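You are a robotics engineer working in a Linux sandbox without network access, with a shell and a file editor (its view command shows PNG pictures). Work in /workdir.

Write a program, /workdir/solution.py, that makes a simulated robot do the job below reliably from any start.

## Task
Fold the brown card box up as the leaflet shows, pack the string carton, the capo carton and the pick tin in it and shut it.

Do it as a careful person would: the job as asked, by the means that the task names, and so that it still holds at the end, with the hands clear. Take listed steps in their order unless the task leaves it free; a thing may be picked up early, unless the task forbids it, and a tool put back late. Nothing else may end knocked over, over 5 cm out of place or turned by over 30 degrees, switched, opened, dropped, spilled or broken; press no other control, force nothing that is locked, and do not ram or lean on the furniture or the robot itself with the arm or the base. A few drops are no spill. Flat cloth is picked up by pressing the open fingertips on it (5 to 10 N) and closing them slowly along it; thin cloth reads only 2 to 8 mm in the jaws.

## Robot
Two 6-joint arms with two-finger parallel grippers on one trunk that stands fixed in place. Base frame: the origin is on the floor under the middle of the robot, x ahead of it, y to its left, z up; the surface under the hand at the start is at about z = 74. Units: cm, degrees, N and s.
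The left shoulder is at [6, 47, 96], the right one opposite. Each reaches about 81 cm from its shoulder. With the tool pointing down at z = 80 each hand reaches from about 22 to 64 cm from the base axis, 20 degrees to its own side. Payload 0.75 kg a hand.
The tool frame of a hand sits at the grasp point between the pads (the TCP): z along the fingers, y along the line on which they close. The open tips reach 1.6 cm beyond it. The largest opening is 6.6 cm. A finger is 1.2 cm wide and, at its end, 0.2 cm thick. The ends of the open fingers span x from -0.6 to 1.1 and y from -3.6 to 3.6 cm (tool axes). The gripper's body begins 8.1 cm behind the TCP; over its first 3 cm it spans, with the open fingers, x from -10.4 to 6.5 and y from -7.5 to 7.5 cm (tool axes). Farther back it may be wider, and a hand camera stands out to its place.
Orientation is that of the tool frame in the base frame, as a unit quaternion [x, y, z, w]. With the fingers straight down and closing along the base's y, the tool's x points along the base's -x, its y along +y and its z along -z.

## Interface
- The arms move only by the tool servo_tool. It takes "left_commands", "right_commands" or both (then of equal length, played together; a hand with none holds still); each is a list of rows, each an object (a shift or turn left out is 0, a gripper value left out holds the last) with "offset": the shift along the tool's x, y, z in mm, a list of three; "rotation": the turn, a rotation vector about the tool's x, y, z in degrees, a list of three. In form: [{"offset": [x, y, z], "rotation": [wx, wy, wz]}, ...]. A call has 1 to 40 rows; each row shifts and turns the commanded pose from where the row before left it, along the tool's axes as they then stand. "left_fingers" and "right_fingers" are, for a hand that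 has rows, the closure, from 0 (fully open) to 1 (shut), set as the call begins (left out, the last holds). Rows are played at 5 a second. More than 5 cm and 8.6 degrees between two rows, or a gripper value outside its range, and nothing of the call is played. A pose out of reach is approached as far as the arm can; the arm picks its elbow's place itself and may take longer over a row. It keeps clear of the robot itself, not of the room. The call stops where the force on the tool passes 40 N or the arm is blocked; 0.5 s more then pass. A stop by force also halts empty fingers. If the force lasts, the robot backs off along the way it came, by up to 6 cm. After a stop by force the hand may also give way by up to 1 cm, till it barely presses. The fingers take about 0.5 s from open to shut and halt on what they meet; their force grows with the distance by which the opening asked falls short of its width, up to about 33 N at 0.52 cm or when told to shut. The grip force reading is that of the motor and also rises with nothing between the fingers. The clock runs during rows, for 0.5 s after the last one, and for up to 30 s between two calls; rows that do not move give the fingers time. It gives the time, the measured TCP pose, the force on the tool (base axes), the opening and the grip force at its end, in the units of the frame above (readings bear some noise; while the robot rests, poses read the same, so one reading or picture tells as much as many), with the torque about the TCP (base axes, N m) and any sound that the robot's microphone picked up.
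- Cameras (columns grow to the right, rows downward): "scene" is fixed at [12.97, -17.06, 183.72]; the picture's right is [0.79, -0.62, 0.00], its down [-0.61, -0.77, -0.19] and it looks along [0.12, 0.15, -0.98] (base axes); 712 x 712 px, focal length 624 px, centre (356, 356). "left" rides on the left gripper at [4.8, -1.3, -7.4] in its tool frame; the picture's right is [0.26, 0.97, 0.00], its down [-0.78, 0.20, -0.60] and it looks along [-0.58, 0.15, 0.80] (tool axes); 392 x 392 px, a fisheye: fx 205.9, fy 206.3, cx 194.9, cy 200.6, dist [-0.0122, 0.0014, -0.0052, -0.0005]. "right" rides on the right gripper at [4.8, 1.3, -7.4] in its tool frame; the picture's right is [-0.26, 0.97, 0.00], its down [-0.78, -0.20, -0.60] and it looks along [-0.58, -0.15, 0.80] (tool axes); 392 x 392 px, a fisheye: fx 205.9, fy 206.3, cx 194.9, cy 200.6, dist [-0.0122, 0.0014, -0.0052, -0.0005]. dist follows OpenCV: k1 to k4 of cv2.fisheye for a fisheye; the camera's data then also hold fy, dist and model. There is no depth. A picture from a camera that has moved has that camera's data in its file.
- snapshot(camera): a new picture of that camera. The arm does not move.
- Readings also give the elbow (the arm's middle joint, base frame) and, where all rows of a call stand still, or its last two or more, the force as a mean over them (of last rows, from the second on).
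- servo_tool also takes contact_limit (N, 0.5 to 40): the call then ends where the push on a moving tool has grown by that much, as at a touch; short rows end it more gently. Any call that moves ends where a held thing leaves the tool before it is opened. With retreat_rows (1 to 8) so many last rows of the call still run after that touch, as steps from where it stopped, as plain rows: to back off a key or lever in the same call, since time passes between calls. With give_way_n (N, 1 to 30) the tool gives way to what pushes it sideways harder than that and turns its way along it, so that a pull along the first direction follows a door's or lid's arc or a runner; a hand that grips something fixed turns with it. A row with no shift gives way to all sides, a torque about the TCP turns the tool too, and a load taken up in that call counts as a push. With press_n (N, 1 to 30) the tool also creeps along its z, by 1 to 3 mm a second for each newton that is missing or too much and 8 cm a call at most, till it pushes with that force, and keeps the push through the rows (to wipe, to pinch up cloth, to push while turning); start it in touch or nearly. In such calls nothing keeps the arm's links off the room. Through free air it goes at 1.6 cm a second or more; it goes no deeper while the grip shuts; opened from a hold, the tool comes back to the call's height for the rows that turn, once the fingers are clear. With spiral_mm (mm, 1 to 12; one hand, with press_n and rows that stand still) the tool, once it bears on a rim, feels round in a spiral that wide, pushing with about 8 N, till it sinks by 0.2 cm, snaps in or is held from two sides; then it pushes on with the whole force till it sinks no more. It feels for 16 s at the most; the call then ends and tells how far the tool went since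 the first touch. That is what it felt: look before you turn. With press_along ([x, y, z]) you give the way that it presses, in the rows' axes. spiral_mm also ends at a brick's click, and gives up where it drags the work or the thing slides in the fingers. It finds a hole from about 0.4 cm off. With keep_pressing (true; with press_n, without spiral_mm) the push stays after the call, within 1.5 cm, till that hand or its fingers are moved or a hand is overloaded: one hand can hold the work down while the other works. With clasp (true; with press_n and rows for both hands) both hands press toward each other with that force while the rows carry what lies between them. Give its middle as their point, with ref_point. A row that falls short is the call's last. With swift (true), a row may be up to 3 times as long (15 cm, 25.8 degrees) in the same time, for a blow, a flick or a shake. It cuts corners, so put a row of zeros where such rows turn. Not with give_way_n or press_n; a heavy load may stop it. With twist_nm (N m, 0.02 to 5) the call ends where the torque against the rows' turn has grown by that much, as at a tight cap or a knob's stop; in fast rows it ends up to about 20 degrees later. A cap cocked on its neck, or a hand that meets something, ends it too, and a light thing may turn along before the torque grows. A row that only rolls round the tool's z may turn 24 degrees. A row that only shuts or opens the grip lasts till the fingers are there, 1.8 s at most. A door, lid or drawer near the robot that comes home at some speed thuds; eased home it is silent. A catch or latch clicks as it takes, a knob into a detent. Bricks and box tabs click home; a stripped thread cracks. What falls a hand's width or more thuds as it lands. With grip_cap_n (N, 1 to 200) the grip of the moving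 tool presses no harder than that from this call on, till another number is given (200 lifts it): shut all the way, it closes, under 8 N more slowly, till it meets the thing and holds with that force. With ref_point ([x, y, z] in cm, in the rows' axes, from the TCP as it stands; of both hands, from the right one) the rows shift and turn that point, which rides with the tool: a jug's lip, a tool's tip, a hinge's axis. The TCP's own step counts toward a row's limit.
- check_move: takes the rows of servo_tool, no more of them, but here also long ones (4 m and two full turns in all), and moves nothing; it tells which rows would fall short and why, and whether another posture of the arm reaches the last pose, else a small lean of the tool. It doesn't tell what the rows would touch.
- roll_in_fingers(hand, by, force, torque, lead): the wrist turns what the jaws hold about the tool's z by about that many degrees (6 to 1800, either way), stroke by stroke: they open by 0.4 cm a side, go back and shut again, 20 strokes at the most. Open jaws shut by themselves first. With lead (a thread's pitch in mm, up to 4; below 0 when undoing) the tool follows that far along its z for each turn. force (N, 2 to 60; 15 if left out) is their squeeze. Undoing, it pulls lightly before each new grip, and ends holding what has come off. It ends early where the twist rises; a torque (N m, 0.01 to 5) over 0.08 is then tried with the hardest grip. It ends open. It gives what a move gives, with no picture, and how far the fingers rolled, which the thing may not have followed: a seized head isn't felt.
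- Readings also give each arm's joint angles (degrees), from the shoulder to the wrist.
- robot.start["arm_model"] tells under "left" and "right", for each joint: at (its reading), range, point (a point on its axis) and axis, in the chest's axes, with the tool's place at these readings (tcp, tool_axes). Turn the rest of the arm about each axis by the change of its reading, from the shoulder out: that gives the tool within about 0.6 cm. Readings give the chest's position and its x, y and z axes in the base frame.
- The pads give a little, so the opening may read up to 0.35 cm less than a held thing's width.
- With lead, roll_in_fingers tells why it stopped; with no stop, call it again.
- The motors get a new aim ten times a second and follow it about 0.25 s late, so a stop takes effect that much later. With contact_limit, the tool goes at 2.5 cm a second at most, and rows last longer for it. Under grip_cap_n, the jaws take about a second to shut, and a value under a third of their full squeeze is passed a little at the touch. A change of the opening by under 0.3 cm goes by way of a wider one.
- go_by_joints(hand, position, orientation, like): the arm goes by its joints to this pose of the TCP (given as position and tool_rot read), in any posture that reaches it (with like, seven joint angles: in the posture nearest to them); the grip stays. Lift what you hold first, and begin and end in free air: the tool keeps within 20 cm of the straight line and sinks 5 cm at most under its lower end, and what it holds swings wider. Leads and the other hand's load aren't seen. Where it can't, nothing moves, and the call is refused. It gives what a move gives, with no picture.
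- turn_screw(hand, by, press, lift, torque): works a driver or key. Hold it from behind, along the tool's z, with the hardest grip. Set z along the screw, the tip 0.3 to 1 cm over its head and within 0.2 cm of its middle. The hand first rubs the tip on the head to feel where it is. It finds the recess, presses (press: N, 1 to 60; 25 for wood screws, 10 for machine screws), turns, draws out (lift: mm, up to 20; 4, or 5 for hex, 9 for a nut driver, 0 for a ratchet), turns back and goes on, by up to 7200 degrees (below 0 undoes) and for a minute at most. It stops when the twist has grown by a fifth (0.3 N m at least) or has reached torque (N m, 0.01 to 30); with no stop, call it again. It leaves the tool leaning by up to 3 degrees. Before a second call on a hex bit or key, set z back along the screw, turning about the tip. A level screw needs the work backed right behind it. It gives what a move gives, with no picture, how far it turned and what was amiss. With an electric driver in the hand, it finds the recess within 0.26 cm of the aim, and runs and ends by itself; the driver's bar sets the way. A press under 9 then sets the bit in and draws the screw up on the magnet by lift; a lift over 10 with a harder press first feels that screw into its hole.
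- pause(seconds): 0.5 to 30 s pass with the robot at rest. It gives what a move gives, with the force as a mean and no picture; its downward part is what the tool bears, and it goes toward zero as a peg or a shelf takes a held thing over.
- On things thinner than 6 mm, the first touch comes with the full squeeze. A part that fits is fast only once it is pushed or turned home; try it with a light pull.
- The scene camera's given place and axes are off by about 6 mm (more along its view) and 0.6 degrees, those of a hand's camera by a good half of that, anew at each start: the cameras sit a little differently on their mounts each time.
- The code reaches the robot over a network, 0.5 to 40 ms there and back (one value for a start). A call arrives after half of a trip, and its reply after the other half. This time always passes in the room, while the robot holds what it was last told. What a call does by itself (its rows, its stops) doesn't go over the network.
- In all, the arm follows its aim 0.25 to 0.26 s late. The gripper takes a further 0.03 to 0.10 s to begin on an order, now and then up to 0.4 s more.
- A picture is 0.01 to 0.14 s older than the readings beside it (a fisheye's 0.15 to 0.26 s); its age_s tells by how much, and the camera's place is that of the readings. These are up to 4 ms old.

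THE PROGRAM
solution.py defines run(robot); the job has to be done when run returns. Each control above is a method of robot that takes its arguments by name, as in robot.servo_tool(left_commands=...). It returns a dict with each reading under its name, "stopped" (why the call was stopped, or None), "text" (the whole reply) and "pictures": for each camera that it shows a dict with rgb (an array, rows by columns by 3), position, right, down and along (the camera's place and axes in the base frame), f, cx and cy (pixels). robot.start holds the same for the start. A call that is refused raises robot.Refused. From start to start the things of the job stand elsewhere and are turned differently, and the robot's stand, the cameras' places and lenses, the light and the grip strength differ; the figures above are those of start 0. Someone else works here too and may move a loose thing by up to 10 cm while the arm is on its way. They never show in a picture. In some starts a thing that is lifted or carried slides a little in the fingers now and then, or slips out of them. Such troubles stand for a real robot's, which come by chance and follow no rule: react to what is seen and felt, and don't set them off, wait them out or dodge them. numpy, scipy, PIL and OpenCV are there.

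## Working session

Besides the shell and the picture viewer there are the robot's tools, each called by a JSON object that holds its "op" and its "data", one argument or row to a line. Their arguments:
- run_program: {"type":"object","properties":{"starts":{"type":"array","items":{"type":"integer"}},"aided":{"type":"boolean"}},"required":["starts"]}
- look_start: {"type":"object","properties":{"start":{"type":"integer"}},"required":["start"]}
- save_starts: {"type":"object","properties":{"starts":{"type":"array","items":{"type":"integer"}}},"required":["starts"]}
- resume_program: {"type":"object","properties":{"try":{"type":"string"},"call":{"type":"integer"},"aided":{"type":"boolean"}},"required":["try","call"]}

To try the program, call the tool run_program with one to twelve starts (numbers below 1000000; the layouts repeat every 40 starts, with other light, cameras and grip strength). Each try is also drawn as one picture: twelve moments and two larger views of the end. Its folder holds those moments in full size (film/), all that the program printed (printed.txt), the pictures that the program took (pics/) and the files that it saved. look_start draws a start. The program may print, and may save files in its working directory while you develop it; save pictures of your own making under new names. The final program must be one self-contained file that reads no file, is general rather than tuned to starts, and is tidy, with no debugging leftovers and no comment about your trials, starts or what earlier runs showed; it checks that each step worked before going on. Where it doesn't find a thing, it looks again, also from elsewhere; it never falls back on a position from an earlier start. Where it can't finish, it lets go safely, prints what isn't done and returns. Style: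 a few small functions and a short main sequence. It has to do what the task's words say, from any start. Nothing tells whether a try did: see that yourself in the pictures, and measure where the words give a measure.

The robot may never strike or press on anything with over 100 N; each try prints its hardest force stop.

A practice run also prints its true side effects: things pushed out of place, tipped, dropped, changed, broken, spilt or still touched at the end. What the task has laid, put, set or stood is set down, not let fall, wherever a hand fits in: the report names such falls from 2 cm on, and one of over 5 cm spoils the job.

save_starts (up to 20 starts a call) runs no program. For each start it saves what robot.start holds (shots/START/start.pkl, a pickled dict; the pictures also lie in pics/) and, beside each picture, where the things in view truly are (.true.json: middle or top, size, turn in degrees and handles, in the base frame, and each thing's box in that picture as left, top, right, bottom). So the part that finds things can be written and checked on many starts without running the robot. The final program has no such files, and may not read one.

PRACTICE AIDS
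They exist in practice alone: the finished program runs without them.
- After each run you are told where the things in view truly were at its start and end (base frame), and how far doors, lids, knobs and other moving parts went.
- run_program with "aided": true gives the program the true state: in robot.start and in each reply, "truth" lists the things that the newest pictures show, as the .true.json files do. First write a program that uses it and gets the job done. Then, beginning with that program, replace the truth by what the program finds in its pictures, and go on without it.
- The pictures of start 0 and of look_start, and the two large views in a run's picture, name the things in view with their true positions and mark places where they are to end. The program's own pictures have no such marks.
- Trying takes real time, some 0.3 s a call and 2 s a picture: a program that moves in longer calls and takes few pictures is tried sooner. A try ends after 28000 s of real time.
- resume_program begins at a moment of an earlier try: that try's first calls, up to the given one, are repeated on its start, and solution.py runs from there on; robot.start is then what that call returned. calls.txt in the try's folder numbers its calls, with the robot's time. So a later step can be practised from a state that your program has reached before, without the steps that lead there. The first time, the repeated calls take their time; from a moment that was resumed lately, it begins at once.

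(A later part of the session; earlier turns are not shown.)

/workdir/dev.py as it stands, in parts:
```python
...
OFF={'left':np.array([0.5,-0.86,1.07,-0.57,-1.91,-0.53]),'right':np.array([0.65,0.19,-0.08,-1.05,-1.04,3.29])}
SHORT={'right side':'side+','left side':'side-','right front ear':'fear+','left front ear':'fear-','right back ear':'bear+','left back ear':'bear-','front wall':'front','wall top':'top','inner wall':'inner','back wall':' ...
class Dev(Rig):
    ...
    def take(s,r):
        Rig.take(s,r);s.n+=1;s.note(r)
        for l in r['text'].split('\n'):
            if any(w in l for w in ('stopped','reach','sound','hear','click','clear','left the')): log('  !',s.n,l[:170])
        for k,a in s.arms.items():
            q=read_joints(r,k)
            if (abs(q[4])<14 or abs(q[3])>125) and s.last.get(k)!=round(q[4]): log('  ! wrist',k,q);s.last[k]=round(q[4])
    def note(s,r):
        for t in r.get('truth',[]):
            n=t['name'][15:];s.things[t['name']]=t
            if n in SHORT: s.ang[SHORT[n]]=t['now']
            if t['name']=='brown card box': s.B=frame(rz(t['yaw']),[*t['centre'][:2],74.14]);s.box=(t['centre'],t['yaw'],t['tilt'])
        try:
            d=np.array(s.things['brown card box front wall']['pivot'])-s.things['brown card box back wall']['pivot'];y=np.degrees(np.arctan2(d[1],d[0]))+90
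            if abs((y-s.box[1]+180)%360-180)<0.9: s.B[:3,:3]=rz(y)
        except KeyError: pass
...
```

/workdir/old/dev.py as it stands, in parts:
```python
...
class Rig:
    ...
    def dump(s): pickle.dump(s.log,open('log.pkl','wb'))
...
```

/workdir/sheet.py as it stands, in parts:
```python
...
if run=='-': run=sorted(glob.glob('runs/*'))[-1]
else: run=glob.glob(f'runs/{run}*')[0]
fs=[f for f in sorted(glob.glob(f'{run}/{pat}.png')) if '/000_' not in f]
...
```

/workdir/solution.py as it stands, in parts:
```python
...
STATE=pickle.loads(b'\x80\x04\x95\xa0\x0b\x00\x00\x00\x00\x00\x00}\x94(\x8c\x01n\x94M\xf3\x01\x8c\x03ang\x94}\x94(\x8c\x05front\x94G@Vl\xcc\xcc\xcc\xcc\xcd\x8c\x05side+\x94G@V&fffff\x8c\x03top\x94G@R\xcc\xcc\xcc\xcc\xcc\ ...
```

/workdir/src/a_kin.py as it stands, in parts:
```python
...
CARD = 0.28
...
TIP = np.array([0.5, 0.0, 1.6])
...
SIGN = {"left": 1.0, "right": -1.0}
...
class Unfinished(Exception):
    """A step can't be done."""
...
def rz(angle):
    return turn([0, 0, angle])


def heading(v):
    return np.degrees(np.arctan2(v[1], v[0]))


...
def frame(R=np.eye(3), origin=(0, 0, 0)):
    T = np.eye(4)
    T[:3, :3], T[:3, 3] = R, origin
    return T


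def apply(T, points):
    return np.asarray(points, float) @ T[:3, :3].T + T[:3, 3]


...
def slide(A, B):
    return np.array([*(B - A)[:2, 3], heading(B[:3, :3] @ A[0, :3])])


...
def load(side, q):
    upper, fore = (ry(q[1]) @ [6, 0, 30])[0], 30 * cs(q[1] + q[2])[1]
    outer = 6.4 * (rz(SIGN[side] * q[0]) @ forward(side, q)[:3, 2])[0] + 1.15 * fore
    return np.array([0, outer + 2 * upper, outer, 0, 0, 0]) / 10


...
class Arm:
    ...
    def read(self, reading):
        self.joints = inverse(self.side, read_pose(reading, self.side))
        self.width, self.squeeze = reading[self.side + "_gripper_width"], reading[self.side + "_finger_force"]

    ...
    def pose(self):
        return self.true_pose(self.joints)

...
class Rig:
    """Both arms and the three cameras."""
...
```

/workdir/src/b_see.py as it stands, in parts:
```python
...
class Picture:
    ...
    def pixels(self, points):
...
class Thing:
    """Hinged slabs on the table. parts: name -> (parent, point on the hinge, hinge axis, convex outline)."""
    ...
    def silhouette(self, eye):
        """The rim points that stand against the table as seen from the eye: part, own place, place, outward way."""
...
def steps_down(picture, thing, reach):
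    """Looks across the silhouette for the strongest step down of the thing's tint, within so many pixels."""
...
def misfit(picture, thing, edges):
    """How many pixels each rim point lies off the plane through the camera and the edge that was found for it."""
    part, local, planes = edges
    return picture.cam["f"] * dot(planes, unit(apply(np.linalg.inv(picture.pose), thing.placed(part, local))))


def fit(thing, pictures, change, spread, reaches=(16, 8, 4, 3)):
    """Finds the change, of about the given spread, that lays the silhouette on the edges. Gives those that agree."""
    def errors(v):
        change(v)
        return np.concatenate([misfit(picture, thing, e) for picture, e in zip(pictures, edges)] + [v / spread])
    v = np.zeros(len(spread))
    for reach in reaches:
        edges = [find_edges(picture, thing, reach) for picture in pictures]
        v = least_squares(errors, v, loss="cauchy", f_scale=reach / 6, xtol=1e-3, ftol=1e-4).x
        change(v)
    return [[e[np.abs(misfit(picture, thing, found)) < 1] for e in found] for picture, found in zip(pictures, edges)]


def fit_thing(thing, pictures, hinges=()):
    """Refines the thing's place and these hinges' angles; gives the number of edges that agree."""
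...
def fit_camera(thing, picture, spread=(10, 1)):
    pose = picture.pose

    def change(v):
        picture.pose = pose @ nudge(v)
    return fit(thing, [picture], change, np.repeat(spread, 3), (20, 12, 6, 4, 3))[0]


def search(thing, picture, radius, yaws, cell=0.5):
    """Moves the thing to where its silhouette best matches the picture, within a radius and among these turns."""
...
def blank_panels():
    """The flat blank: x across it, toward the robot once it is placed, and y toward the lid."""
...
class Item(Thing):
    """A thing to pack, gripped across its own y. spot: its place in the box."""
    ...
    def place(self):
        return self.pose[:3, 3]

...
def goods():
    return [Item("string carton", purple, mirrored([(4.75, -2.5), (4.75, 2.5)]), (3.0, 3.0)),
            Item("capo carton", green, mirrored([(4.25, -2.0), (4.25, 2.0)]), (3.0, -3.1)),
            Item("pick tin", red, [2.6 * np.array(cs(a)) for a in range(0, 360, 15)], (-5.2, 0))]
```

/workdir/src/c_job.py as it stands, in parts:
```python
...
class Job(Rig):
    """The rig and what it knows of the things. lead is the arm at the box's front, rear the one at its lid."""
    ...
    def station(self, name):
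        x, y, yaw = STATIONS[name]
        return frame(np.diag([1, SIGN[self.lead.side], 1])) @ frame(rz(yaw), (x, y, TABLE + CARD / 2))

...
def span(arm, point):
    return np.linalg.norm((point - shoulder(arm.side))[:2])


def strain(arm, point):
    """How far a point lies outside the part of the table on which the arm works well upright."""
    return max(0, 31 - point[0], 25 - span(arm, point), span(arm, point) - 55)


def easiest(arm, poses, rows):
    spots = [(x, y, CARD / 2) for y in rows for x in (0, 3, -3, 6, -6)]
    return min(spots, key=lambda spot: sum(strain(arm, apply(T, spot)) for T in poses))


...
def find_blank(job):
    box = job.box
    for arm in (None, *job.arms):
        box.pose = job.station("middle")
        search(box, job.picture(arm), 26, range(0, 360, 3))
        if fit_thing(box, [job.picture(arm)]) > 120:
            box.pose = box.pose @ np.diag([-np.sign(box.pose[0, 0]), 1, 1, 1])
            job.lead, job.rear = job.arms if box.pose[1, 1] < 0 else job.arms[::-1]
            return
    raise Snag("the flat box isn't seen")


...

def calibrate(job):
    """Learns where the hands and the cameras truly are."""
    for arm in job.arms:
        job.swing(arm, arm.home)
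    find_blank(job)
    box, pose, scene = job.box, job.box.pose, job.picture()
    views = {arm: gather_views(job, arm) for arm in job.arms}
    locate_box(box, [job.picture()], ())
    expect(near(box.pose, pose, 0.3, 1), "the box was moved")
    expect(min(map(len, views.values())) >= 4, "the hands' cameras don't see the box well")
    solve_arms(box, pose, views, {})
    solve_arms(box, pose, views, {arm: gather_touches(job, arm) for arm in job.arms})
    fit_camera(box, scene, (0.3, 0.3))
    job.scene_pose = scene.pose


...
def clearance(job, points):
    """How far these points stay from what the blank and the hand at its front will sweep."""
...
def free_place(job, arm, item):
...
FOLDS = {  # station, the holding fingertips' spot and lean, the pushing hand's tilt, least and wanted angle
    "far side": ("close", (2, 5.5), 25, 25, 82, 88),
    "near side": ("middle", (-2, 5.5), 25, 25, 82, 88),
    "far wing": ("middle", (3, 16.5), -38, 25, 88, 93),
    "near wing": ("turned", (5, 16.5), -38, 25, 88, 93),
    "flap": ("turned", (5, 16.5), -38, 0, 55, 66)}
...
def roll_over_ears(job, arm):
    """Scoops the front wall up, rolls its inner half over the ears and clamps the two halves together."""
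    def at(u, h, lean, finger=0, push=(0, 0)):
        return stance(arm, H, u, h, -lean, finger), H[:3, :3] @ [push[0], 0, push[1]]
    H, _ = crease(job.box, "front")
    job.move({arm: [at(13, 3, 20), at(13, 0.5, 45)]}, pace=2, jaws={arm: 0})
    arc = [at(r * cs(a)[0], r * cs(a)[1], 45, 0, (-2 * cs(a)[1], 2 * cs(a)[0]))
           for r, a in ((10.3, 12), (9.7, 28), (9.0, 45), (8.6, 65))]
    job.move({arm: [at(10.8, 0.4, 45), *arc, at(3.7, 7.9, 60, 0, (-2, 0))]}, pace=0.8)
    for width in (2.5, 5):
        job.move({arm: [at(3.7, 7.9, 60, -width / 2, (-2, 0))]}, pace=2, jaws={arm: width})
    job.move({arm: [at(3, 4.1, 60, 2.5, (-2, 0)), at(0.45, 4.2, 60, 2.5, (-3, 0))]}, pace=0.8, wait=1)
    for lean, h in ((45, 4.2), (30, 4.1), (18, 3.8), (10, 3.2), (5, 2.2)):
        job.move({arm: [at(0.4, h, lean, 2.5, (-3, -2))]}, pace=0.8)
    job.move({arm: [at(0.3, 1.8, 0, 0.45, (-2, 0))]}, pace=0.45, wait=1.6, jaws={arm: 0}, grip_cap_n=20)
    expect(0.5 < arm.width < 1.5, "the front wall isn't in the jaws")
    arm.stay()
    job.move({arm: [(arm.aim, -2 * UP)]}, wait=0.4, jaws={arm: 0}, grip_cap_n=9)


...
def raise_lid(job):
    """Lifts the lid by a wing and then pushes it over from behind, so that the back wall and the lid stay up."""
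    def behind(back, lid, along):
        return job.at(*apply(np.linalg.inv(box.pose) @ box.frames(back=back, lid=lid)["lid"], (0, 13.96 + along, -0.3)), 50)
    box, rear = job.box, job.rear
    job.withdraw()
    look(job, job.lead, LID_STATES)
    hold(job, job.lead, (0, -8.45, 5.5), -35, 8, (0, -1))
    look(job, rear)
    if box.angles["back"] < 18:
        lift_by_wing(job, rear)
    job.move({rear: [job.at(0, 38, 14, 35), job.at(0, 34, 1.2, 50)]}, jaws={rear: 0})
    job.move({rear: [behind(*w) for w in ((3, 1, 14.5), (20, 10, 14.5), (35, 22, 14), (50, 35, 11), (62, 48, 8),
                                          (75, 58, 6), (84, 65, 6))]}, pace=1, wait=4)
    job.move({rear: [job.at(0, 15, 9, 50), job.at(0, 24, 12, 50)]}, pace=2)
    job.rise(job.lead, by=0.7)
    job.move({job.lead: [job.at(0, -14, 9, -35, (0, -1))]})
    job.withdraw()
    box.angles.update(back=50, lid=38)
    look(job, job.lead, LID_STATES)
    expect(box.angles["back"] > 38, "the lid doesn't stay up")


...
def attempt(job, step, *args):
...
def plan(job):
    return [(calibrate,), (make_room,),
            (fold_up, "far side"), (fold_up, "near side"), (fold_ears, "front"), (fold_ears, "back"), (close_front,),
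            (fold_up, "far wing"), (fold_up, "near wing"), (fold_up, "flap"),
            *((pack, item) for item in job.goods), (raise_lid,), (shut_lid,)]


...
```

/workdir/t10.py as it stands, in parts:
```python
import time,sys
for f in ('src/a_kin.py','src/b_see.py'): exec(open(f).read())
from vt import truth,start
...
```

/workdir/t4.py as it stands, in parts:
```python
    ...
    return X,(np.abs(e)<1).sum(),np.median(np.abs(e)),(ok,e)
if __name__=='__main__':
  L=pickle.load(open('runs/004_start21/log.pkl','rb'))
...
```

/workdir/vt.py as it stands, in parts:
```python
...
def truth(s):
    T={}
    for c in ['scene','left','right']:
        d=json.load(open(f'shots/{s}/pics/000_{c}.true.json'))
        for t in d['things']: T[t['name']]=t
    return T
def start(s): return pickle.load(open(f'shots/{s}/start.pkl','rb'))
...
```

```bash
cd /workdir; mkdir -p old2; mv e[0-9]*.py t[4-9].py acts*.py cal.py dev.py kin.py model.py rig.py see.py build.py old2/; cat > src/z_dev.py <<'E'


# ================= development harness =================
import pickle, sys, time, traceback
np.set_printoptions(precision=2, suppress=True, linewidth=220)
def log(*a, f='log.txt'):
    with open(f, 'a') as h: print(*a, file=h)
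def brief(*a): log(*a); log(*a, f='brief.txt')
NAMES = {'right side':'near side','left side':'far side','right front ear':'near front ear','left front ear':'far front ear','right back ear':'near back ear','left back ear':'far back ear','front wall':'front','wall top':'top','inner wall':'inner','back wall':'back','lid':'lid','lid flap':'flap','right lid wing':'near wing','left lid wing':'far wing'}
def abbr(k): return ''.join(w[0] for w in k.split()) if ' ' in k else k
class Spy:
    def __init__(s, robot):
        s.robot, s.n, s.Refused, s.start, s.ang, s.things, s.last, s.box, s.t = robot, 0, robot.Refused, robot.start, {}, {}, {}, None, 0
        s.note(robot.start)
    def note(s, r):
        s.r = r; s.t = r.get('t', s.t)
        for t in r.get('truth', []):
            s.things[t['name']] = t
            if t['name'] == 'brown card box': s.box = (*t['centre'][:2], t['yaw'] % 360, t['tilt'])
        for t in r.get('truth', []):
            k = NAMES.get(t['name'][15:])
            if k and s.box:
                if not 90 < s.box[2] < 270: k = k.replace('near', 'X').replace('far', 'near').replace('X', 'far')
                s.ang[k] = t['now']
    def __getattr__(s, name):
        def call(**k):
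            s.n += 1
            try: r = getattr(s.robot, name)(**k)
            except s.Refused as e: brief('  ! refused', s.n, name, str(e)[:200]); raise
            s.note(r)
            for l in r['text'].split('\n'):
                if any(w in l for w in ('stopped', 'reach', 'sound', 'hear', 'click', 'clear', 'left the')): brief('  !', s.n, l[:200])
            return r
        return call
    def news(s):
        d = {abbr(k): round(v) for k, v in s.ang.items() if abs(v - s.last.get(k, 0)) > 1}
        s.last.update({k: v for k, v in s.ang.items() if abbr(k) in d})
        o = ' '.join(f'{k}={v}' for k, v in d.items())
        if s.box and s.box != s.last.get('box'): o += ' box(%.1f,%.1f,%.0f,%.0f)' % s.box; s.last['box'] = s.box
        for k in ('string carton', 'capo carton', 'pick tin'):
            t = s.things.get(k)
            if t and np.linalg.norm(np.array(t['centre']) - s.last.get(k, 0)) > 0.3:
                s.last[k] = np.array(t['centre']); o += f" {k[:4]}{s.last[k]}y{t['yaw']:.0f}" + (f"t{t['tilt']:.0f}" if t.get('tilt') else '')
        return o
def caller():
    fs = [f for f in traceback.extract_stack()[:-2] if f.name not in ('play', 'move', 'travel', 'grip', '<lambda>', 'logged_look')]
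    return f'{fs[-1].name}:{fs[-1].lineno}'
_play = Rig.play
def play(job, rows, **o):
    try: _play(job, rows, **o)
    finally:
        S = job.robot; B = job.box.pose; out = f'{S.n} {caller()} '
        for a in rows:
            T = np.linalg.inv(B) @ a.pose
            tips = [apply(T, TIP + [0, e * a.width / 2, 0]) for e in ((1, -1) if a.width > 1 else (0,))]
            out += f"{a.side[0].upper()}{''.join(map(str, tips))} e{B[:3,:3].T @ (a.pose - a.aim)[:3,3]} F{(B[:3,:3].T @ S.r[a.side + '_wrist_force']).round().astype(int)} w{a.width:.2f}/{a.squeeze:.0f} "
        log(out.replace('  ', ' ').replace('[ ', '[').replace(' ]', ']'), S.news())
Rig.play = play
_picture = Rig.picture
def picture(job, arm=None):
    p = _picture(job, arm)
    if not hasattr(p, 'n'): p.n = job.robot.n; p.name = arm.side if arm else 'scene'; POSES[p.n] = (p.name, p.pose, job.box.pose, dict(job.box.angles), dict(job.robot.ang)); pickle.dump(POSES, open('poses.pkl', 'wb'))
    return p
POSES = {}
Rig.picture = picture
_look, _locate_box, _locate = look, locate_box, Item.locate
def locate_box(box, pictures, hinges):
    box.count = _locate_box(box, pictures, hinges); return box.count
def logged_look(job, arm, states=({},)):
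    before = job.box.pose; t0 = time.process_time()
    try: _look(job, arm, states)
    finally:
        S, B = job.robot, job.box.pose
        err = np.array([B[0,3]-S.box[0], B[1,3]-S.box[1], (heading(B[:,1])-90-S.box[2]+180)%360-180]) if S.box else ''
        (brief if states[0] else log)(f'{S.n} LOOK {caller()} n={job.box.count} moved{slide(before, B)} err{err}', *(f'{abbr(k)} {job.box.angles[k]:.1f}/{S.ang.get(k, -1):.1f}' for k in states[0]), f'cpu{time.process_time()-t0:.1f}', S.news())
look = logged_look
def locate(item, picture):
    ok = _locate(item, picture); t = SPY[0].things.get(item.name)
    log(f'{picture.n} locate {item.name} {picture.name} {ok}', *((item.place, round(heading(item.pose[:,0])), 'err', item.place[:2] - t['centre'][:2] if t else '', round((heading(item.pose[:,0]) - t['yaw'] + 90) % 180 - 90) if t else '') if ok else ()))
    return ok
Item.locate = locate
_back_off = back_off
def back_off(job):
    e = sys.exc_info(); brief('  SNAG', job.robot.n, repr(e[1])[:150], [f'{f.name}:{f.lineno}' for f in traceback.extract_tb(e[2])[1:4]])
    job.snags += 1
    if job.snags > MAX_SNAGS: raise Unfinished('dev: too many snags')
    _back_off(job)
SPY = []
def run(robot):
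    if STATE: robot.start['pictures'] = {k: dict(position=[0,0,0], right=[1,0,0], down=[0,1,0], along=[0,0,1]) for k in (*SIGN, 'scene')}
    S = Spy(robot); SPY.append(S); job = Job(S); job.snags = 0; first = 0
    if STATE:
        for a, d in zip(job.arms, STATE['arms']): a.__dict__.update(d); a.read(robot.start)
        job.box.pose, job.box.angles, job.scene_pose, first, S.n, S.box = STATE['pose'], STATE['angles'], STATE['scene'], STATE['next'], STATE['n'], S.box or STATE['box']
        S.ang = {**STATE['ang'], **S.ang}
        for it, p in zip(job.goods, STATE['goods']): it.pose = p
        job.lead, job.rear = job.arms if STATE['lead'] == 'left' else job.arms[::-1]
    t0 = time.time()
    try:
        for i, step in list(enumerate(plan(job)))[first:LAST + 1]:
            log(f'--- {i}', step[0].__name__, *[getattr(a, 'name', a) for a in step[1:]])
            attempt(job, *step)
            pickle.dump(dict(arms=[a.__dict__ for a in job.arms], pose=job.box.pose, angles=job.box.angles, scene=job.scene_pose, next=i + 1, n=S.n, ang=S.ang, box=S.box, goods=[it.pose for it in job.goods], lead=job.lead.side), open(f'mark{i}.pkl', 'wb'))
            brief(f'DONE {i}', step[0].__name__, *[getattr(a, 'name', a) for a in step[1:]], f'call {S.n} t{S.t:.0f} real{time.time()-t0:.0f}')
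            if i == 0: brief(*(f'{a.offset} {a.shift}' for a in job.arms))
    except Unfinished as e:
        brief('UNFINISHED', e)
    S.snapshot(camera='scene')
    brief('END', ' '.join(f'{abbr(k)}={v:.0f}' for k, v in S.ang.items() if abs(v) > 0.5))
E
cat > build.py <<'E'
# build.py final | build.py dev [last=N] [snags=N] [from=RUN:MARK] [x=extra.py]
import sys,glob,pickle
o=dict(a.split('=') for a in sys.argv[2:])
s=''.join(open('src/'+f).read() for f in ('a_kin.py','b_see.py','c_job.py'))
if sys.argv[1]=='dev':
    s+=open('src/z_dev.py').read();st='None'
    if 'from' in o:
        r,m=o['from'].split(':');d=glob.glob(f'runs/{r}*')[0];b=open(f'{d}/mark{m}.pkl','rb').read();st=f'pickle.loads({b!r})';print(d,'call',pickle.loads(b)['n'])
    s+=f"\nSTATE={st}\nLAST={o.get('last',99)}\nMAX_SNAGS={o.get('snags',6)}\n"
    if 'x' in o: s+=open(o['x']).read()
open('solution.py','w').write(s);compile(s,'solution.py','exec')
E
cat > L <<'E'
#!/bin/bash
# L [run] [step]: the log of one step
d=$(ls -d runs/${1}* | tail -1)
if [ -n "$2" ]; then awk -v s="$2" '/^--- /{on=($2==s)} on' $d/log.txt; else cat $d/log.txt; fi | cut -c1-230
E
cat > B <<'E'
#!/bin/bash
# B [n]: briefs of the last n runs
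for d in $(ls -d runs/* | tail -${1:-1}); do echo "== $d"; cut -c1-200 $d/brief.txt; done
E
chmod +x L B
cat > t11.py <<'E'
import time,sys
for f in ('src/a_kin.py','src/b_see.py','src/c_job.py'): exec(open(f).read())
from vt import truth,start
np.set_printoptions(precision=1,suppress=True,linewidth=200)
class R:
    def __init__(s,S): s.start=S
    def snapshot(s,camera): return s.start
t0=time.time()
for s in range(40):
    S=start(s);T=truth(s);job=Job(R(S));b=T['brown card box']
    try: find_blank(job)
    except Snag: print(s,'not found');continue
    B=job.box.pose
    o=f"{s:2d} {job.lead.side[0]} {np.array([B[0,3]-b['centre'][0],B[1,3]-b['centre'][1],(heading(B[:,1])-90-b['yaw']+180)%360-180])}"
    for arm,rows in ((job.lead,[-4.5]),(job.rear,[26,22,17])):
        P=(B,job.station('close'));sp=easiest(arm,P,rows);o+=f" pin{sp[:2]} {sum(strain(arm,apply(X,sp)) for X in P):.1f}"
    for it in job.goods: t=T[it.name];it.pose=frame(rz(t['yaw']),t['centre'])
    for it in job.goods:
        c=clearance(job,apply(it.pose,it.rim[::4]));arm=min(job.arms,key=lambda a:span(a,it.place))
        if c<1.5:
            p=free_place(job,arm,it);it.pose=frame(origin=p)
            o+=f" | {it.name[:4]} {c:.1f}->{p[:2]} c{clearance(job,p+it.rim[::4]):.1f} d{min(np.linalg.norm((p-j.place)[:2]) for j in job.goods if j is not it):.0f}"
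    print(o)
print(time.time()-t0)
E
python3 t11.py
```

```text
 0 l [-0.1  0.3 -0.3] pin(0, -4.5) 0.0 pin(0, 26) 0.0 | stri -2.8->[ 47. -41.] c4.5 d10
 1 l [ 1.1  0.5 -0.3] pin(0, -4.5) 0.0 pin(0, 26) 0.0 | pick -2.5->[39. 41.] c3.0 d75
 2 l [ 0.4 -0.5 -0.3] pin(3, -4.5) 1.8 pin(0, 26) 0.0 | pick -3.4->[37. 33.] c3.4 d78
 3 l [ 0.5  0.5 -2.6] pin(0, -4.5) 0.0 pin(0, 26) 0.0
 4 l [ 1.6 -0.6  0.2] pin(0, -4.5) 0.0 pin(0, 26) 0.0 | stri -1.4->[ 51. -41.] c4.9 d25
 5 l [-0.8  0.9  0.2] pin(0, -4.5) 0.0 pin(-6, 17) 0.0 | stri -1.5->[ 35. -41.] c3.7 d13
 6 l [-0.5 -0.6  0.5] pin(0, -4.5) 0.0 pin(-6, 17) 0.0 | capo -3.6->[ 47. -41.] c5.1 d16 | pick -2.2->[33. 33.] c7.3 d75
 7 l [-0.5 -0.3 -0.3] pin(0, -4.5) 0.0 pin(0, 26) 0.0 | stri 0.0->[ 35. -41.] c3.7 d20 | capo -0.7->[ 53. -41.] c5.7 d18
 8 l [-0.4 -1.4  0.7] pin(-6, -4.5) 0.0 pin(0, 26) 0.0 | stri -8.3->[ 49. -41.] c4.7 d27
 9 l [2.  1.4 0.2] pin(0, -4.5) 0.0 pin(0, 26) 0.0 | capo -5.0->[ 51. -41.] c5.5 d12 | pick -3.6->[37. 33.] c3.4 d75
10 l [ 0.6 -0.1 -0. ] pin(0, -4.5) 0.0 pin(0, 26) 0.0 | stri 1.3->[ 37. -41.] c3.7 d20 | capo -12.5->[ 47. -41.] c5.1 d10
11 l [0.4 1.6 0.2] pin(0, -4.5) 0.0 pin(0, 26) 0.0 | stri 0.1->[ 41. -41.] c3.9 d16
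12 l [-0.3  1.7 -0.1] pin(-6, -4.5) 0.0 pin(0, 26) 0.0
13 l [ 0.8  0.  -0.5] pin(0, -4.5) 0.0 pin(0, 26) 0.0 | pick -0.5->[37. 33.] c3.4 d78
14 r [ 1.1 -0.4  0.3] pin(0, -4.5) 0.0 pin(0, 26) 0.0 | stri 0.8->[ 45. -45.] c4.1 d13 | capo -3.4->[ 35. -33.] c3.7 d16
15 l [ 0.2 -0.2  0.2] pin(0, -4.5) 0.0 pin(-3, 26) 0.0 | capo -10.5->[ 41. -41.] c4.4 d12
16 l [ 0.3  0.8 -0.1] pin(0, -4.5) 0.0 pin(0, 26) 0.0 | pick -3.1->[55. 41.] c2.7 d81
17 l [0.8 0.1 0.4] pin(0, -4.5) 0.0 pin(-6, 26) 0.0 | capo -4.9->[ 49. -41.] c5.3 d19
18 l [ 0.4  3.3 -4.2] pin(-3, -4.5) 0.0 pin(-3, 26) 0.0 | capo -3.6->[ 49. -41.] c5.3 d24
19 l [-0.2 -1.2  0.1] pin(-3, -4.5) 0.0 pin(0, 26) 0.0 | stri -13.5->[ 35. -41.] c3.7 d23 | capo -8.3->[ 51. -41.] c5.5 d16
20 l [-0.  -0.9  0.1] pin(3, -4.5) 0.9 pin(0, 26) 0.0 | pick -1.2->[39. 41.] c3.0 d81
21 l [ 0.9  1.2 -0.9] pin(0, -4.5) 0.0 pin(0, 26) 0.0 | stri -6.5->[ 37. -41.] c3.7 d28 | capo -6.3->[ 53. -41.] c5.7 d16
22 l [1.2 1.4 0.1] pin(3, -4.5) 0.0 pin(-6, 17) 0.0 | capo -4.2->[ 55. -41.] c6.1 d15
23 l [ 0.6  0.6 -0.2] pin(0, -4.5) 0.0 pin(0, 26) 0.0 | capo -3.6->[ 41. -41.] c4.4 d12
24 l [0.8 0.  0.1] pin(0, -4.5) 0.0 pin(0, 26) 0.0
25 r [ 0.9 -0.5 -0. ] pin(0, -4.5) 0.0 pin(0, 26) 0.0 | stri 0.4->[ 33. -33.] c5.0 d22 | capo -1.1->[ 53. -45.] c5.1 d23
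26 l [-0.1  0.9  0.2] pin(-3, -4.5) 0.0 pin(0, 26) 0.0 | pick -4.6->[37. 33.] c3.4 d76
27 l [-0.9 -0.2 -0.5] pin(0, -4.5) 0.0 pin(0, 26) 0.0 | stri -5.0->[ 41. -41.] c3.9 d12 | capo 0.9->[ 51. -41.] c5.5 d10 | pick 0.5->[39. 41.] c3.0 d82
28 l [-0.6  0.2 -0.3] pin(0, -4.5) 0.0 pin(-6, 17) 0.0 | stri -6.0->[ 45. -41.] c4.3 d22 | capo -7.7->[ 55. -41.] c6.1 d10 | pick 1.3->[39. 41.] c3.0 d82
29 l [1.  0.6 0.1] pin(0, -4.5) 0.0 pin(0, 26) 0.0 | stri -3.0->[ 55. -41.] c5.4 d33 | capo -6.3->[ 45. -41.] c4.8 d10
30 l [0.4 0.3 0.4] pin(0, -4.5) 0.0 pin(-3, 26) 0.0
31 l [-0.6  0.3  0.7] pin(0, -4.5) 0.0 pin(3, 26) 2.0 | stri -10.7->[ 37. -41.] c3.7 d20
32 l [-0.1 -0.3 -0.1] pin(0, -4.5) 0.0 pin(-3, 26) 0.0 | stri 1.4->[ 37. -41.] c3.7 d20 | capo -6.4->[ 51. -41.] c5.5 d14
33 l [ 0.7  1.1 -0.8] pin(0, -4.5) 0.0 pin(-6, 26) 0.0 | stri -7.0->[ 45. -41.] c4.3 d12 | capo 1.0->[ 33. -41.] c4.2 d12
34 l [ 0.7  1.4 -0.7] pin(3, -4.5) 0.7 pin(0, 26) 0.0 | stri 0.4->[ 45. -41.] c4.3 d13
35 l [-0.4 -1.4  0.4] pin(0, -4.5) 0.0 pin(0, 26) 0.0 | capo 0.1->[ 53. -41.] c5.7 d22 | pick -3.5->[37. 33.] c3.4 d76
36 l [-0.7  0.1 -0.4] pin(-3, -4.5) 0.0 pin(0, 26) 0.0 | capo 0.8->[ 43. -41.] c4.6 d19
37 l [-1.4  0.6 -0.6] pin(0, -4.5) 0.0 pin(0, 26) 0.0 | stri -7.0->[ 33. -41.] c3.7 d14
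38 l [-1.3  0.9 -0.2] pin(6, -4.5) 1.8 pin(0, 26) 0.0
39 l [ 0.1  0.3 -0.1] pin(0, -4.5) 0.0 pin(0, 26) 0.0 | pick 1.4->[33. 33.] c7.3 d81
100.43267011642456
```

```bash
cd /workdir; python3 build.py dev last=3 snags=2
```

```text
(no output)
```

{"op": "run_program", "data": {
  "starts": [32],
  "aided": true
}}

```text
start 32: the program ran to its end; ended at 219 s after 134 calls; force stops 0; side effects: none; picture: runs/050_start32/film.png
truly, at the start (base frame, cm): brown card box middle [35.5, 6.3, 74.1], turned 168.0 degrees; string carton middle [36.6, -40.9, 74.8], turned -72.0 degrees; brown card box inside top [35.5, 6.1, 74.3], turned 168.0 degrees; capo carton middle [50.9, -27.3, 74.8], turned -43.0 degrees; pick tin middle [30.6, 34.7, 74.8], turned -61.0 degrees; brown card box front wall middle [37.8, 17.4, 74.1], turned to -0.0 degrees (shut 90.0, open 0.0); brown card box right side middle [23.5, 8.8, 74.1], turned to 0.0 degrees (shut 90.0, open 0.0); brown card box wall top middle [38.4, 20.3, 74.1], turned to -0.0 degrees (shut 90.0, open 0.0); brown card box right front ear middle [25.8, 19.8, 74.1], turned to -0.0 degrees (shut 90.0, open 0.0); brown card box back wall middle [33.2, -4.8, 74.1], turned to -0.0 degrees (shut 90.0, open 0.0); brown card box left side middle [47.6, 3.8, 74.1], turned to 0.0 degrees (shut 90.0, open 0.0); brown card box inner wall middle [39.0, 23.2, 74.1], turned to -0.0 degrees (shut 90.0, open 0.0); brown card box lid middle [31.0, -15.4, 74.1], turned to 0.0 degrees (shut 90.0, open 0.0); brown card box left front ear middle [49.8, 14.8, 74.1], turned to -0.0 degrees (shut 90.0, open 0.0); brown card box right lid wing middle [19.9, -13.5, 74.1], turned to 0.0 degrees (shut 90.0, open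 0.0); brown card box right back ear middle [21.2, -2.3, 74.1], turned to 0.0 degrees (shut 90.0, open 0.0)
truly, at the end (base frame, cm): brown card box middle [35.5, 6.3, 74.1], turned 168.0 degrees; string carton middle [36.6, -40.9, 74.8], turned -72.0 degrees; brown card box inside top [35.5, 6.1, 74.3], turned 168.0 degrees; capo carton middle [50.9, -27.3, 74.8], turned -43.0 degrees; pick tin middle [30.6, 34.7, 74.8], turned -61.0 degrees; brown card box lid flap middle [28.9, -25.5, 74.1], turned to 0.0 degrees (shut 90.0, open 0.0); brown card box right front ear middle [25.8, 19.8, 74.1], turned to -0.0 degrees (shut 90.0, open 0.0); brown card box inner wall middle [39.0, 23.2, 74.1], turned to -0.0 degrees (shut 90.0, open 0.0); brown card box wall top middle [38.4, 20.3, 74.1], turned to -0.0 degrees (shut 90.0, open 0.0); brown card box lid middle [31.0, -15.4, 74.1], turned to 0.0 degrees (shut 90.0, open 0.0); brown card box front wall middle [37.8, 17.4, 74.1], turned to -0.0 degrees (shut 90.0, open 0.0); brown card box left lid wing middle [42.0, -18.0, 74.1], turned to 0.0 degrees (shut 90.0, open 0.0); brown card box right lid wing middle [19.9, -13.5, 74.1], turned to 0.0 degrees (shut 90.0, open 0.0); brown card box right side middle [23.5, 8.8, 74.1], turned to 0.0 degrees (shut 90.0, open 0.0); brown card box back wall middle [33.2, -4.8, 74.1], turned to -0.0 degrees (shut 90.0, open 0.0); brown card box left front ear middle [49.8, 14.8, 74.1], turned to -0.0 degrees (shut 90.0, open 0.0)
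truly, parts that move: brown card box front wall turns from 90 (shut) to 0 (open) degrees: -0 at the start, -0 to -0 on the way, -0 at the end; brown card box right side turns from 90 (shut) to 0 (open) degrees: 0 at the start, 0 to 0 on the way, 0 at the end; brown card box wall top turns from 90 (shut) to 0 (open) degrees: -0 at the start, -0 to -0 on the way, -0 at the end; brown card box right front ear turns from 90 (shut) to 0 (open) degrees: -0 at the start, -0 to -0 on the way, -0 at the end; brown card box back wall turns from 90 (shut) to 0 (open) degrees: -0 at the start, -0 to -0 on the way, -0 at the end; brown card box left side turns from 90 (shut) to 0 (open) degrees: 0 at the start, 0 to 0 on the way, 0 at the end; brown card box inner wall turns from 90 (shut) to 0 (open) degrees: -0 at the start, -0 to -0 on the way, -0 at the end; brown card box lid turns from 90 (shut) to 0 (open) degrees: 0 at the start, 0 to 0 on the way, 0 at the end
```

```bash
cd /workdir; ./B
```

```text
== runs/050_start32
  SNAG 39 Snag('the box was moved') ['calibrate:699', 'expect:581']
  SNAG 86 Snag('the box was moved') ['calibrate:699', 'expect:581']
  SNAG 133 Snag('the box was moved') ['calibrate:699', 'expect:581']
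UNFINISHED dev: too many snags
END 
```

```bash
cd /workdir; ./L | head -30; ls runs/050*/pics | head -50 | tr '\n' ' '; cat > ov.py <<'E'
# ov.py run call... : overlay of the model at the time of the picture
import sys,glob,json,pickle
for f in ('src/a_kin.py','src/b_see.py','src/c_job.py'): exec(open(f).read())
np.set_printoptions(precision=2,suppress=True,linewidth=200)
def load_run(run):
    d=sorted(glob.glob(f'runs/{run}*'))[-1];P=pickle.load(open(d+'/poses.pkl','rb'))
    fs=[f for f in sorted(glob.glob(d+'/pics/*.png'),key=lambda f:int(f.split('/')[-1].split('_')[0])) if '/000_' not in f]
    out={}
    for (n,(name,pose,B,ang,true)),f in zip(sorted(P.items()),fs):
        assert name in f,(n,name,f)
        out[n]=(f,name,pose,B,ang,true)
    return out
def get(R,n):
    f,name,pose,B,ang,true=R[n];cam=json.load(open(f[:-4]+'.json'));cam['rgb']=cv2.imread(f)[...,::-1]
    box=Thing(blank_panels(),CARD,brown);box.pose,box.angles=B,dict(ang)
    return Picture(cam,pose),box,true
def draw(p,things,size=560):
    k=size/p.rgb.shape[0];im=cv2.resize(np.ascontiguousarray(p.cam['rgb'][...,::-1]),(size,size),interpolation=cv2.INTER_CUBIC)
    for t in things:
        for u in p.pixels(t.silhouette(p.eye)[2]): cv2.circle(im,tuple(np.round((u+0.5)*k-0.5).astype(int)),1,(0,255,0),-1)
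    return im
def sheet(ims,c=3):
    c=min(c,len(ims))
    while len(ims)%c: ims.append(np.zeros_like(ims[0]))
    cv2.imwrite('v/a.png',np.vstack([np.hstack(ims[i:i+c]) for i in range(0,len(ims),c)]))
if __name__=='__main__':
    R=load_run(sys.argv[1]);ims=[]
    for n in map(int,sys.argv[2:]):
        n=min(R,key=lambda k:abs(k-n));p,box,true=get(R,n);im=draw(p,[box]);cv2.putText(im,f'{n} {R[n][1]}',(4,16),0,0.55,(0,255,255),2);ims.append(im)
    sheet(ims)
E
python3 ov.py 050 3 39 5
```

```text
--- 0 calibrate
5 gather_views:653 L[6.08 -8.23 17.86][4.75 -1.79 17.88] e[-0.23 0.03 0.01] F[8 -6 -1] w6.58/0   box(35.5,6.3,168,0) stri[ 36.6 -40.9  74.8]y-72 capo[ 50.9 -27.3  74.8]y-43 pick[30.6 34.7 74.8]y-61
7 gather_views:653 L[0.35 -19.51 11.94][5.93 -16.03 11.93] e[-0.09 0.05 0.07] F[-6 4 -1] w6.58/0  
9 gather_views:653 L[-4.61 -6.18 14.35][1.85 -6.89 13.37] e[-0.17 -0.03 0.] F[6 -4 1] w6.58/0  
11 gather_views:653 L[-6.54 -4.28 15.66][-4.07 -10.38 15.86] e[-0.19 -0.01 -0.1] F[11 -7 -2] w6.58/0  
13 gather_views:653 L[-5.35 6.45 15.57][0.77 8.8 16.05] e[-0.15 -0.  -0.05] F[-8 8 0] w6.58/0  
15 gather_views:653 L[0.49 9.01 15.53][-6.02 9.87 15.93] e[-0.21 -0.13 -0.12] F[10 -11 -3] w6.58/0  
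17 gather_views:653 L[-0.36 -5.02 14.83][-3.78 0.1 12.51] e[-0.04 0.11 -0.19] F[1 -1 2] w6.58/0  
19 gather_views:653 L[2.82 -0.53 11.23][2.81 5.91 12.59] e[-0.19 0.11 0.05] F[-6 6 -1] w6.58/0  
21 withdraw:576 L[10.29 -22.51 23.96][8.93 -16.07 23.98] e[-0.11 0.22 0.11] F[-4 3 0] w6.58/0  
22 gather_views:653 R[1.3 15.17 17.86][-0.08 21.6 17.84] e[-0.07 -0.05 -0.01] F[3 7 -1] w6.58/0  
24 gather_views:653 R[-3.49 28.68 12.07][-10.01 29.6  12.07] e[-0.06 -0.  0.21] F[-2 -4 0] w6.58/0  
26 gather_views:653 R[-3.54 18.47 13.41][-9.18 15.21 14.37] e[-0.19 -0.15 0.03] F[4 5 1] w6.58/0  
28 gather_views:653 R[-10.34 19.48 15.97][-10.15 12.9  15.77] e[-0.17 0.02 0.01] F[6 9 -1] w6.58/0  
30 gather_views:653 R[1.81 3.88 16.01][-4.75 3.53 15.53] e[-0.16 -0.  -0.09] F[-5 -10 -1] w6.58/0  
32 gather_views:653 R[-3.95 0.01 15.98][1.64 3.46 15.57] e[-0.25 -0.01 -0.08] F[5 13 -1] w6.58/0  
34 gather_views:653 R[-5.78 9.87 12.62][-4.77 15.94 14.95] e[0.06 -0.17 -0.08] F[0 2 2] w6.58/0  
36 gather_views:653 R[2.48 7.38 12.39][-0.07 13.3 11.03] e[-0.16 -0.07 -0.15] F[-2 -9 -2] w6.58/0  
38 withdraw:576 R[-0.85 29.96 23.5][-2.19 36.41 23.53] e[-0.09 -0.14 -0.35] F[-2 -5 -1] w6.58/0  
  SNAG 39 Snag('the box was moved') ['calibrate:699', 'expect:581']
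40 back_off:1139 L[9.25 -23.23 24.02][7.9 -16.79 24.04] e[-0.02 -0.  0.01] F[-1 2 0] w6.58/0  
41 back_off:1141 L[9.25 -23.23 24.03][7.9 -16.79 24.05] e[-0.02 -0.  0.02] F[-2 1 1] w6.58/0  
42 back_off:1142 L[9.24 -23.39 23.83][7.94 -16.94 23.79] e[-0.02 -0.08 -0.05] F[-1 1 3] w6.58/0  
44 back_off:1139 R[-1.79 29.48 23.53][-3.09 35.93 23.56] e[-0.01 0.04 0.03] F[-1 -3 -1] w6.58/0  
45 back_off:1141 R[-1.79 29.48 23.54][-3.09 35.93 23.57] e[-0.01 0.04 0.04] F[-1 -3 -2] w6.58/0  
46 back_off:1142 R[-1.57 29.77 24.06][-2.93 36.21 24.05] e[0.1 0.19 0.2] F[-4 -5 2] w6.58/0  
52 gather_views:653 L[5.92 -8.16 17.69][4.56 -1.72 17.73] e[-0.37 0.04 -0.15] F[7 -6 -2] w6.58/0  
54 gather_views:653 L[0.21 -19.33 11.92][5.79 -15.83 11.9] e[-0.19 0.17 0.05] F[-6 4 -1] w6.58/0  
56 gather_views:653 L[-4.73 -6.11 14.25][1.75 -6.79 13.27] e[-0.24 -0.02 -0.1] F[7 -5 0] w6.58/0  
58 gather_views:653 L[-6.59 -4.25 15.56][-4.11 -10.34 15.76] e[-0.19 -0.04 -0.2] F[9 -7 -2] w6.58/0  
000_left.json 000_left.png 000_right.json 000_right.png 000_scene.json 000_scene.png 003_scene.json 003_scene.png 004_left.json 004_left.png 007_left.json 007_left.png 009_left.json 009_left.png 012_left.json 012_left.png 014_left.json 014_left.png 017_left.json 017_left.png 020_left.json 020_left.png 022_left.json 022_left.png 025_left.json 025_left.png 028_right.json 028_right.png 031_right.json 031_right.png 033_right.json 033_right.png 036_right.json 036_right.png 038_right.json 038_right.png 041_right.json 041_right.png 043_right.json 043_right.png 046_right.json 046_right.png 048_scene.json 048_scene.png 060_scene.json 060_scene.png 061_left.json 061_left.png 064_left.json 064_left.png 
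```

View /workdir/v/a.png

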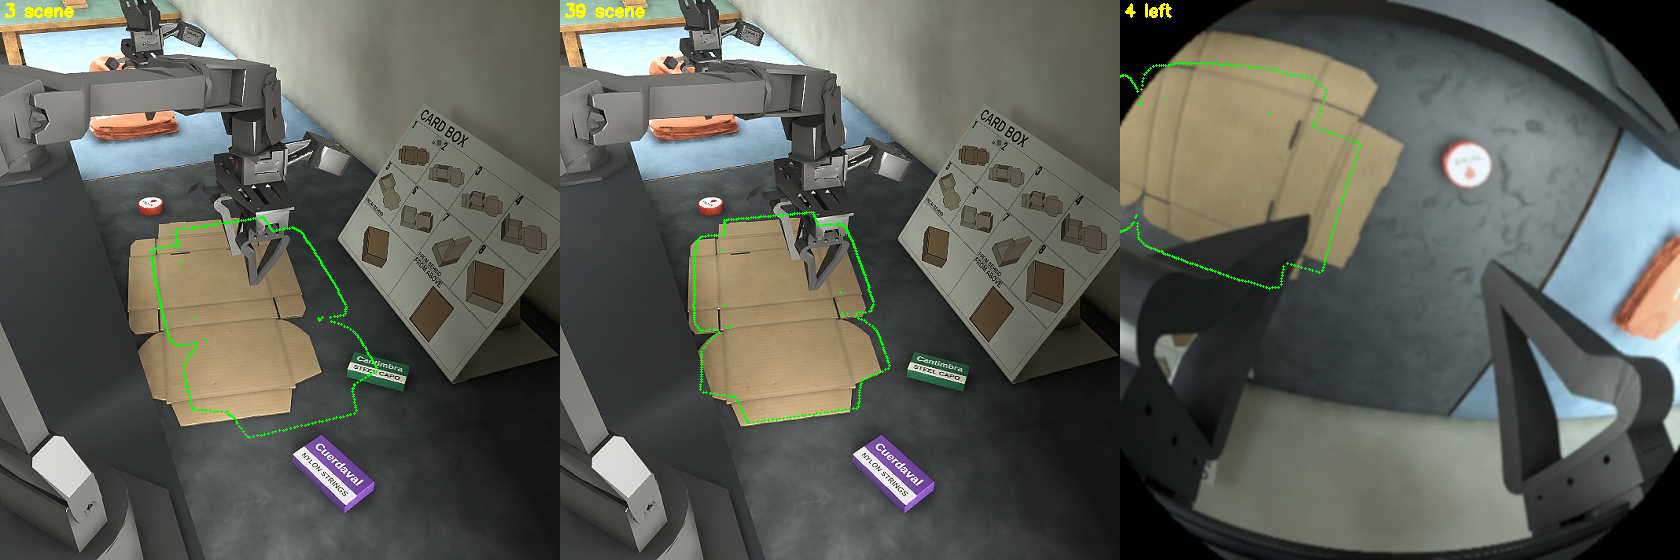

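```bash
cd /workdir; cat > t12.py <<'E'
from ov import *
R=load_run('050');p,box,true=get(R,3)
search(box,p,26,range(0,360,3));print(box.pose[:2,3],heading(box.pose[:,0]))
ims=[draw(p,[box],712)]
n=fit_thing(box,[p]);print(n,box.pose[:2,3],heading(box.pose[:,0]),len(box.silhouette(p.eye)[0]))
ims.append(draw(p,[box],712))
d,e=steps_down(p,box,3);print(np.percentile(d,[10,25,50,75,90]));print(np.round(misfit(p,box,e),1))
sheet(ims)
E
python3 t12.py
```

```text
[34.2  5.3] 167.99999999999997
107 [34.31  5.62] 167.7925413790016 327
[ 0.96 18.1  44.37 56.42 65.35]
[-2.   2.  -0.7  2.   2.  -0.7 -0.7 -1.  -1.2 -1.2 -1.  -1.  -1.  -0.7  2.   2.  -2.  -2.  -0.   1.   1.7  1.2  1.5  2.   1.2 -2.   2.   2.   2.   2.   2.   2.  -2.   2.  -1.5  2.   2.   2.   2.
  2.   2.   2.   2.   2.   2.   2.   2.   2.   2.   2.   2.   2.   2.   2.   2.   2.   2.   2.   2.   2.  -2.  -2.   1.2 -0.5 -1.  -0.2 -1.2 -1.5  2.   2.   2.   2.   2.   2.   2.   2.   2.   1.2
  0.5  0.   0.2  0.7  0.2  0.5  0.7  0.2  0.5  0.   0.2  0.5  0.   0.2 -0.2  0.   0.5  0.7  0.2  0.5  0.   0.2  0.5  0.   0.2  0.   0.2  0.2  0.   0.   0.2  0.5  0.   0.2  0.5  0.   0.2  0.5  2.
  1.   0.2  0.2  0.2  0.2  0.2 -0.2 -0.2 -0.  -0.  -0.  -0.   0.2  0.2  0.2  0.5  0.5  0.5  0.5  0.7  0.7  0.7  0.7  0.2  0.5  0.5  0.5  0.5  0.7  0.7  0.7  1.   1.  -2.   1.2  1.2  1.5  2.   1.7
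  2.   2.   2.   1.7 -1.7 -2.  -0.5 -0.5  0.5  1.5 -2.   2.  -0.   2.  -1.7  2.   1.2  1.2 -2.  -1.5  1.2 -2.  -2.  -1.   2.   1.2  0.2  0.  -0.2 -0.  -0.2 -0.2 -0.2 -0.5 -0.5  0.2  1.2  1.5  1.2
  1.2  2.   2.   2.   2.   2.   2.   2.   2.  -0.2  0.7  1.   1.   1.   1.2  1.2  2.   2.   1.   0.7  1.  -0.5 -2.  -1.5 -2.  -1.5 -0.5  2.  -2.  -0.7  1.   2.   2.   2.   2.   2.   2.   2.   2.
  2.   2.   2.   2.   2.   2.   2.   2.   2.   2.   2.   2.   2.   2.   2.   2.   2.   2.   2.   2.   2.  -1.7  2.   2.   2.   2.   2.   2.   2.   2.   2.   2.   2.   2.   2.   2.   2.   2.   2.
  2.   2.   2.   2.   2.   2.   2.   2.  -0.2 -0.5 -0.7 -0.5 -0.2 -0.2 -0.5 -0.5  0.  -2.  -1.7 -2.  -2.  -0.5 -0.7 -2.  -2.   1.   2.   0.7 -0.2  1.5  1.2  1.   1.5  1.2  2.  -1.2  2.   2.   2.
  2.   2.   2.   2.   2.   2.   1.5  1.2  1.2 -1.2 -2.  -2.  -2.  -2.  -1.2]
```

View /workdir/v/a.png

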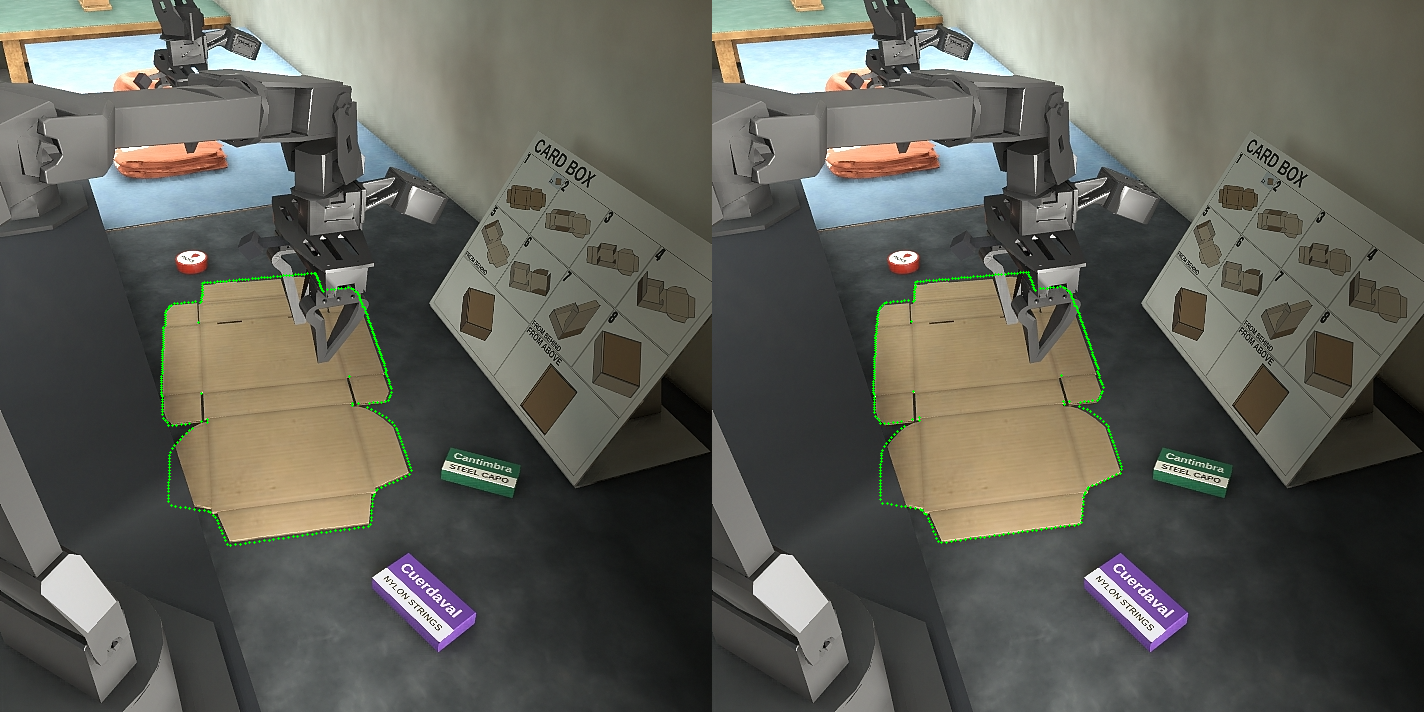

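```bash
cd /workdir; python3 - <<'E'
p='src/c_job.py';s=open(p).read()
s=s.replace('''        box.pose = job.station("middle")
        search(box, job.picture(arm), 26, range(0, 360, 3))
        if fit_thing(box, [job.picture(arm)]) > 120:''','''        box.pose, picture = job.station("middle"), job.picture(arm)
        search(box, picture, 26, range(0, 360, 3))
        if len(fit_camera(box, picture)[0]) > 120:''')
s=s.replace('''    box, pose, scene = job.box, job.box.pose, job.picture()
    views''','''    box, pose, scene = job.box, job.box.pose, job.picture()
    aim_scene_camera(job, scene)
    views''')
s=s.replace('''    fit_camera(box, scene, (0.3, 0.3))
    job.scene_pose = scene.pose
''','''    aim_scene_camera(job, scene)
''')
s=s.replace('''def calibrate(job):''','''def aim_scene_camera(job, picture):
    fit_camera(job.box, picture)
    job.scene_pose = picture.pose


def calibrate(job):''')
open(p,'w').write(s)
E
python3 build.py dev last=3 snags=1
```

```text
(no output)
```

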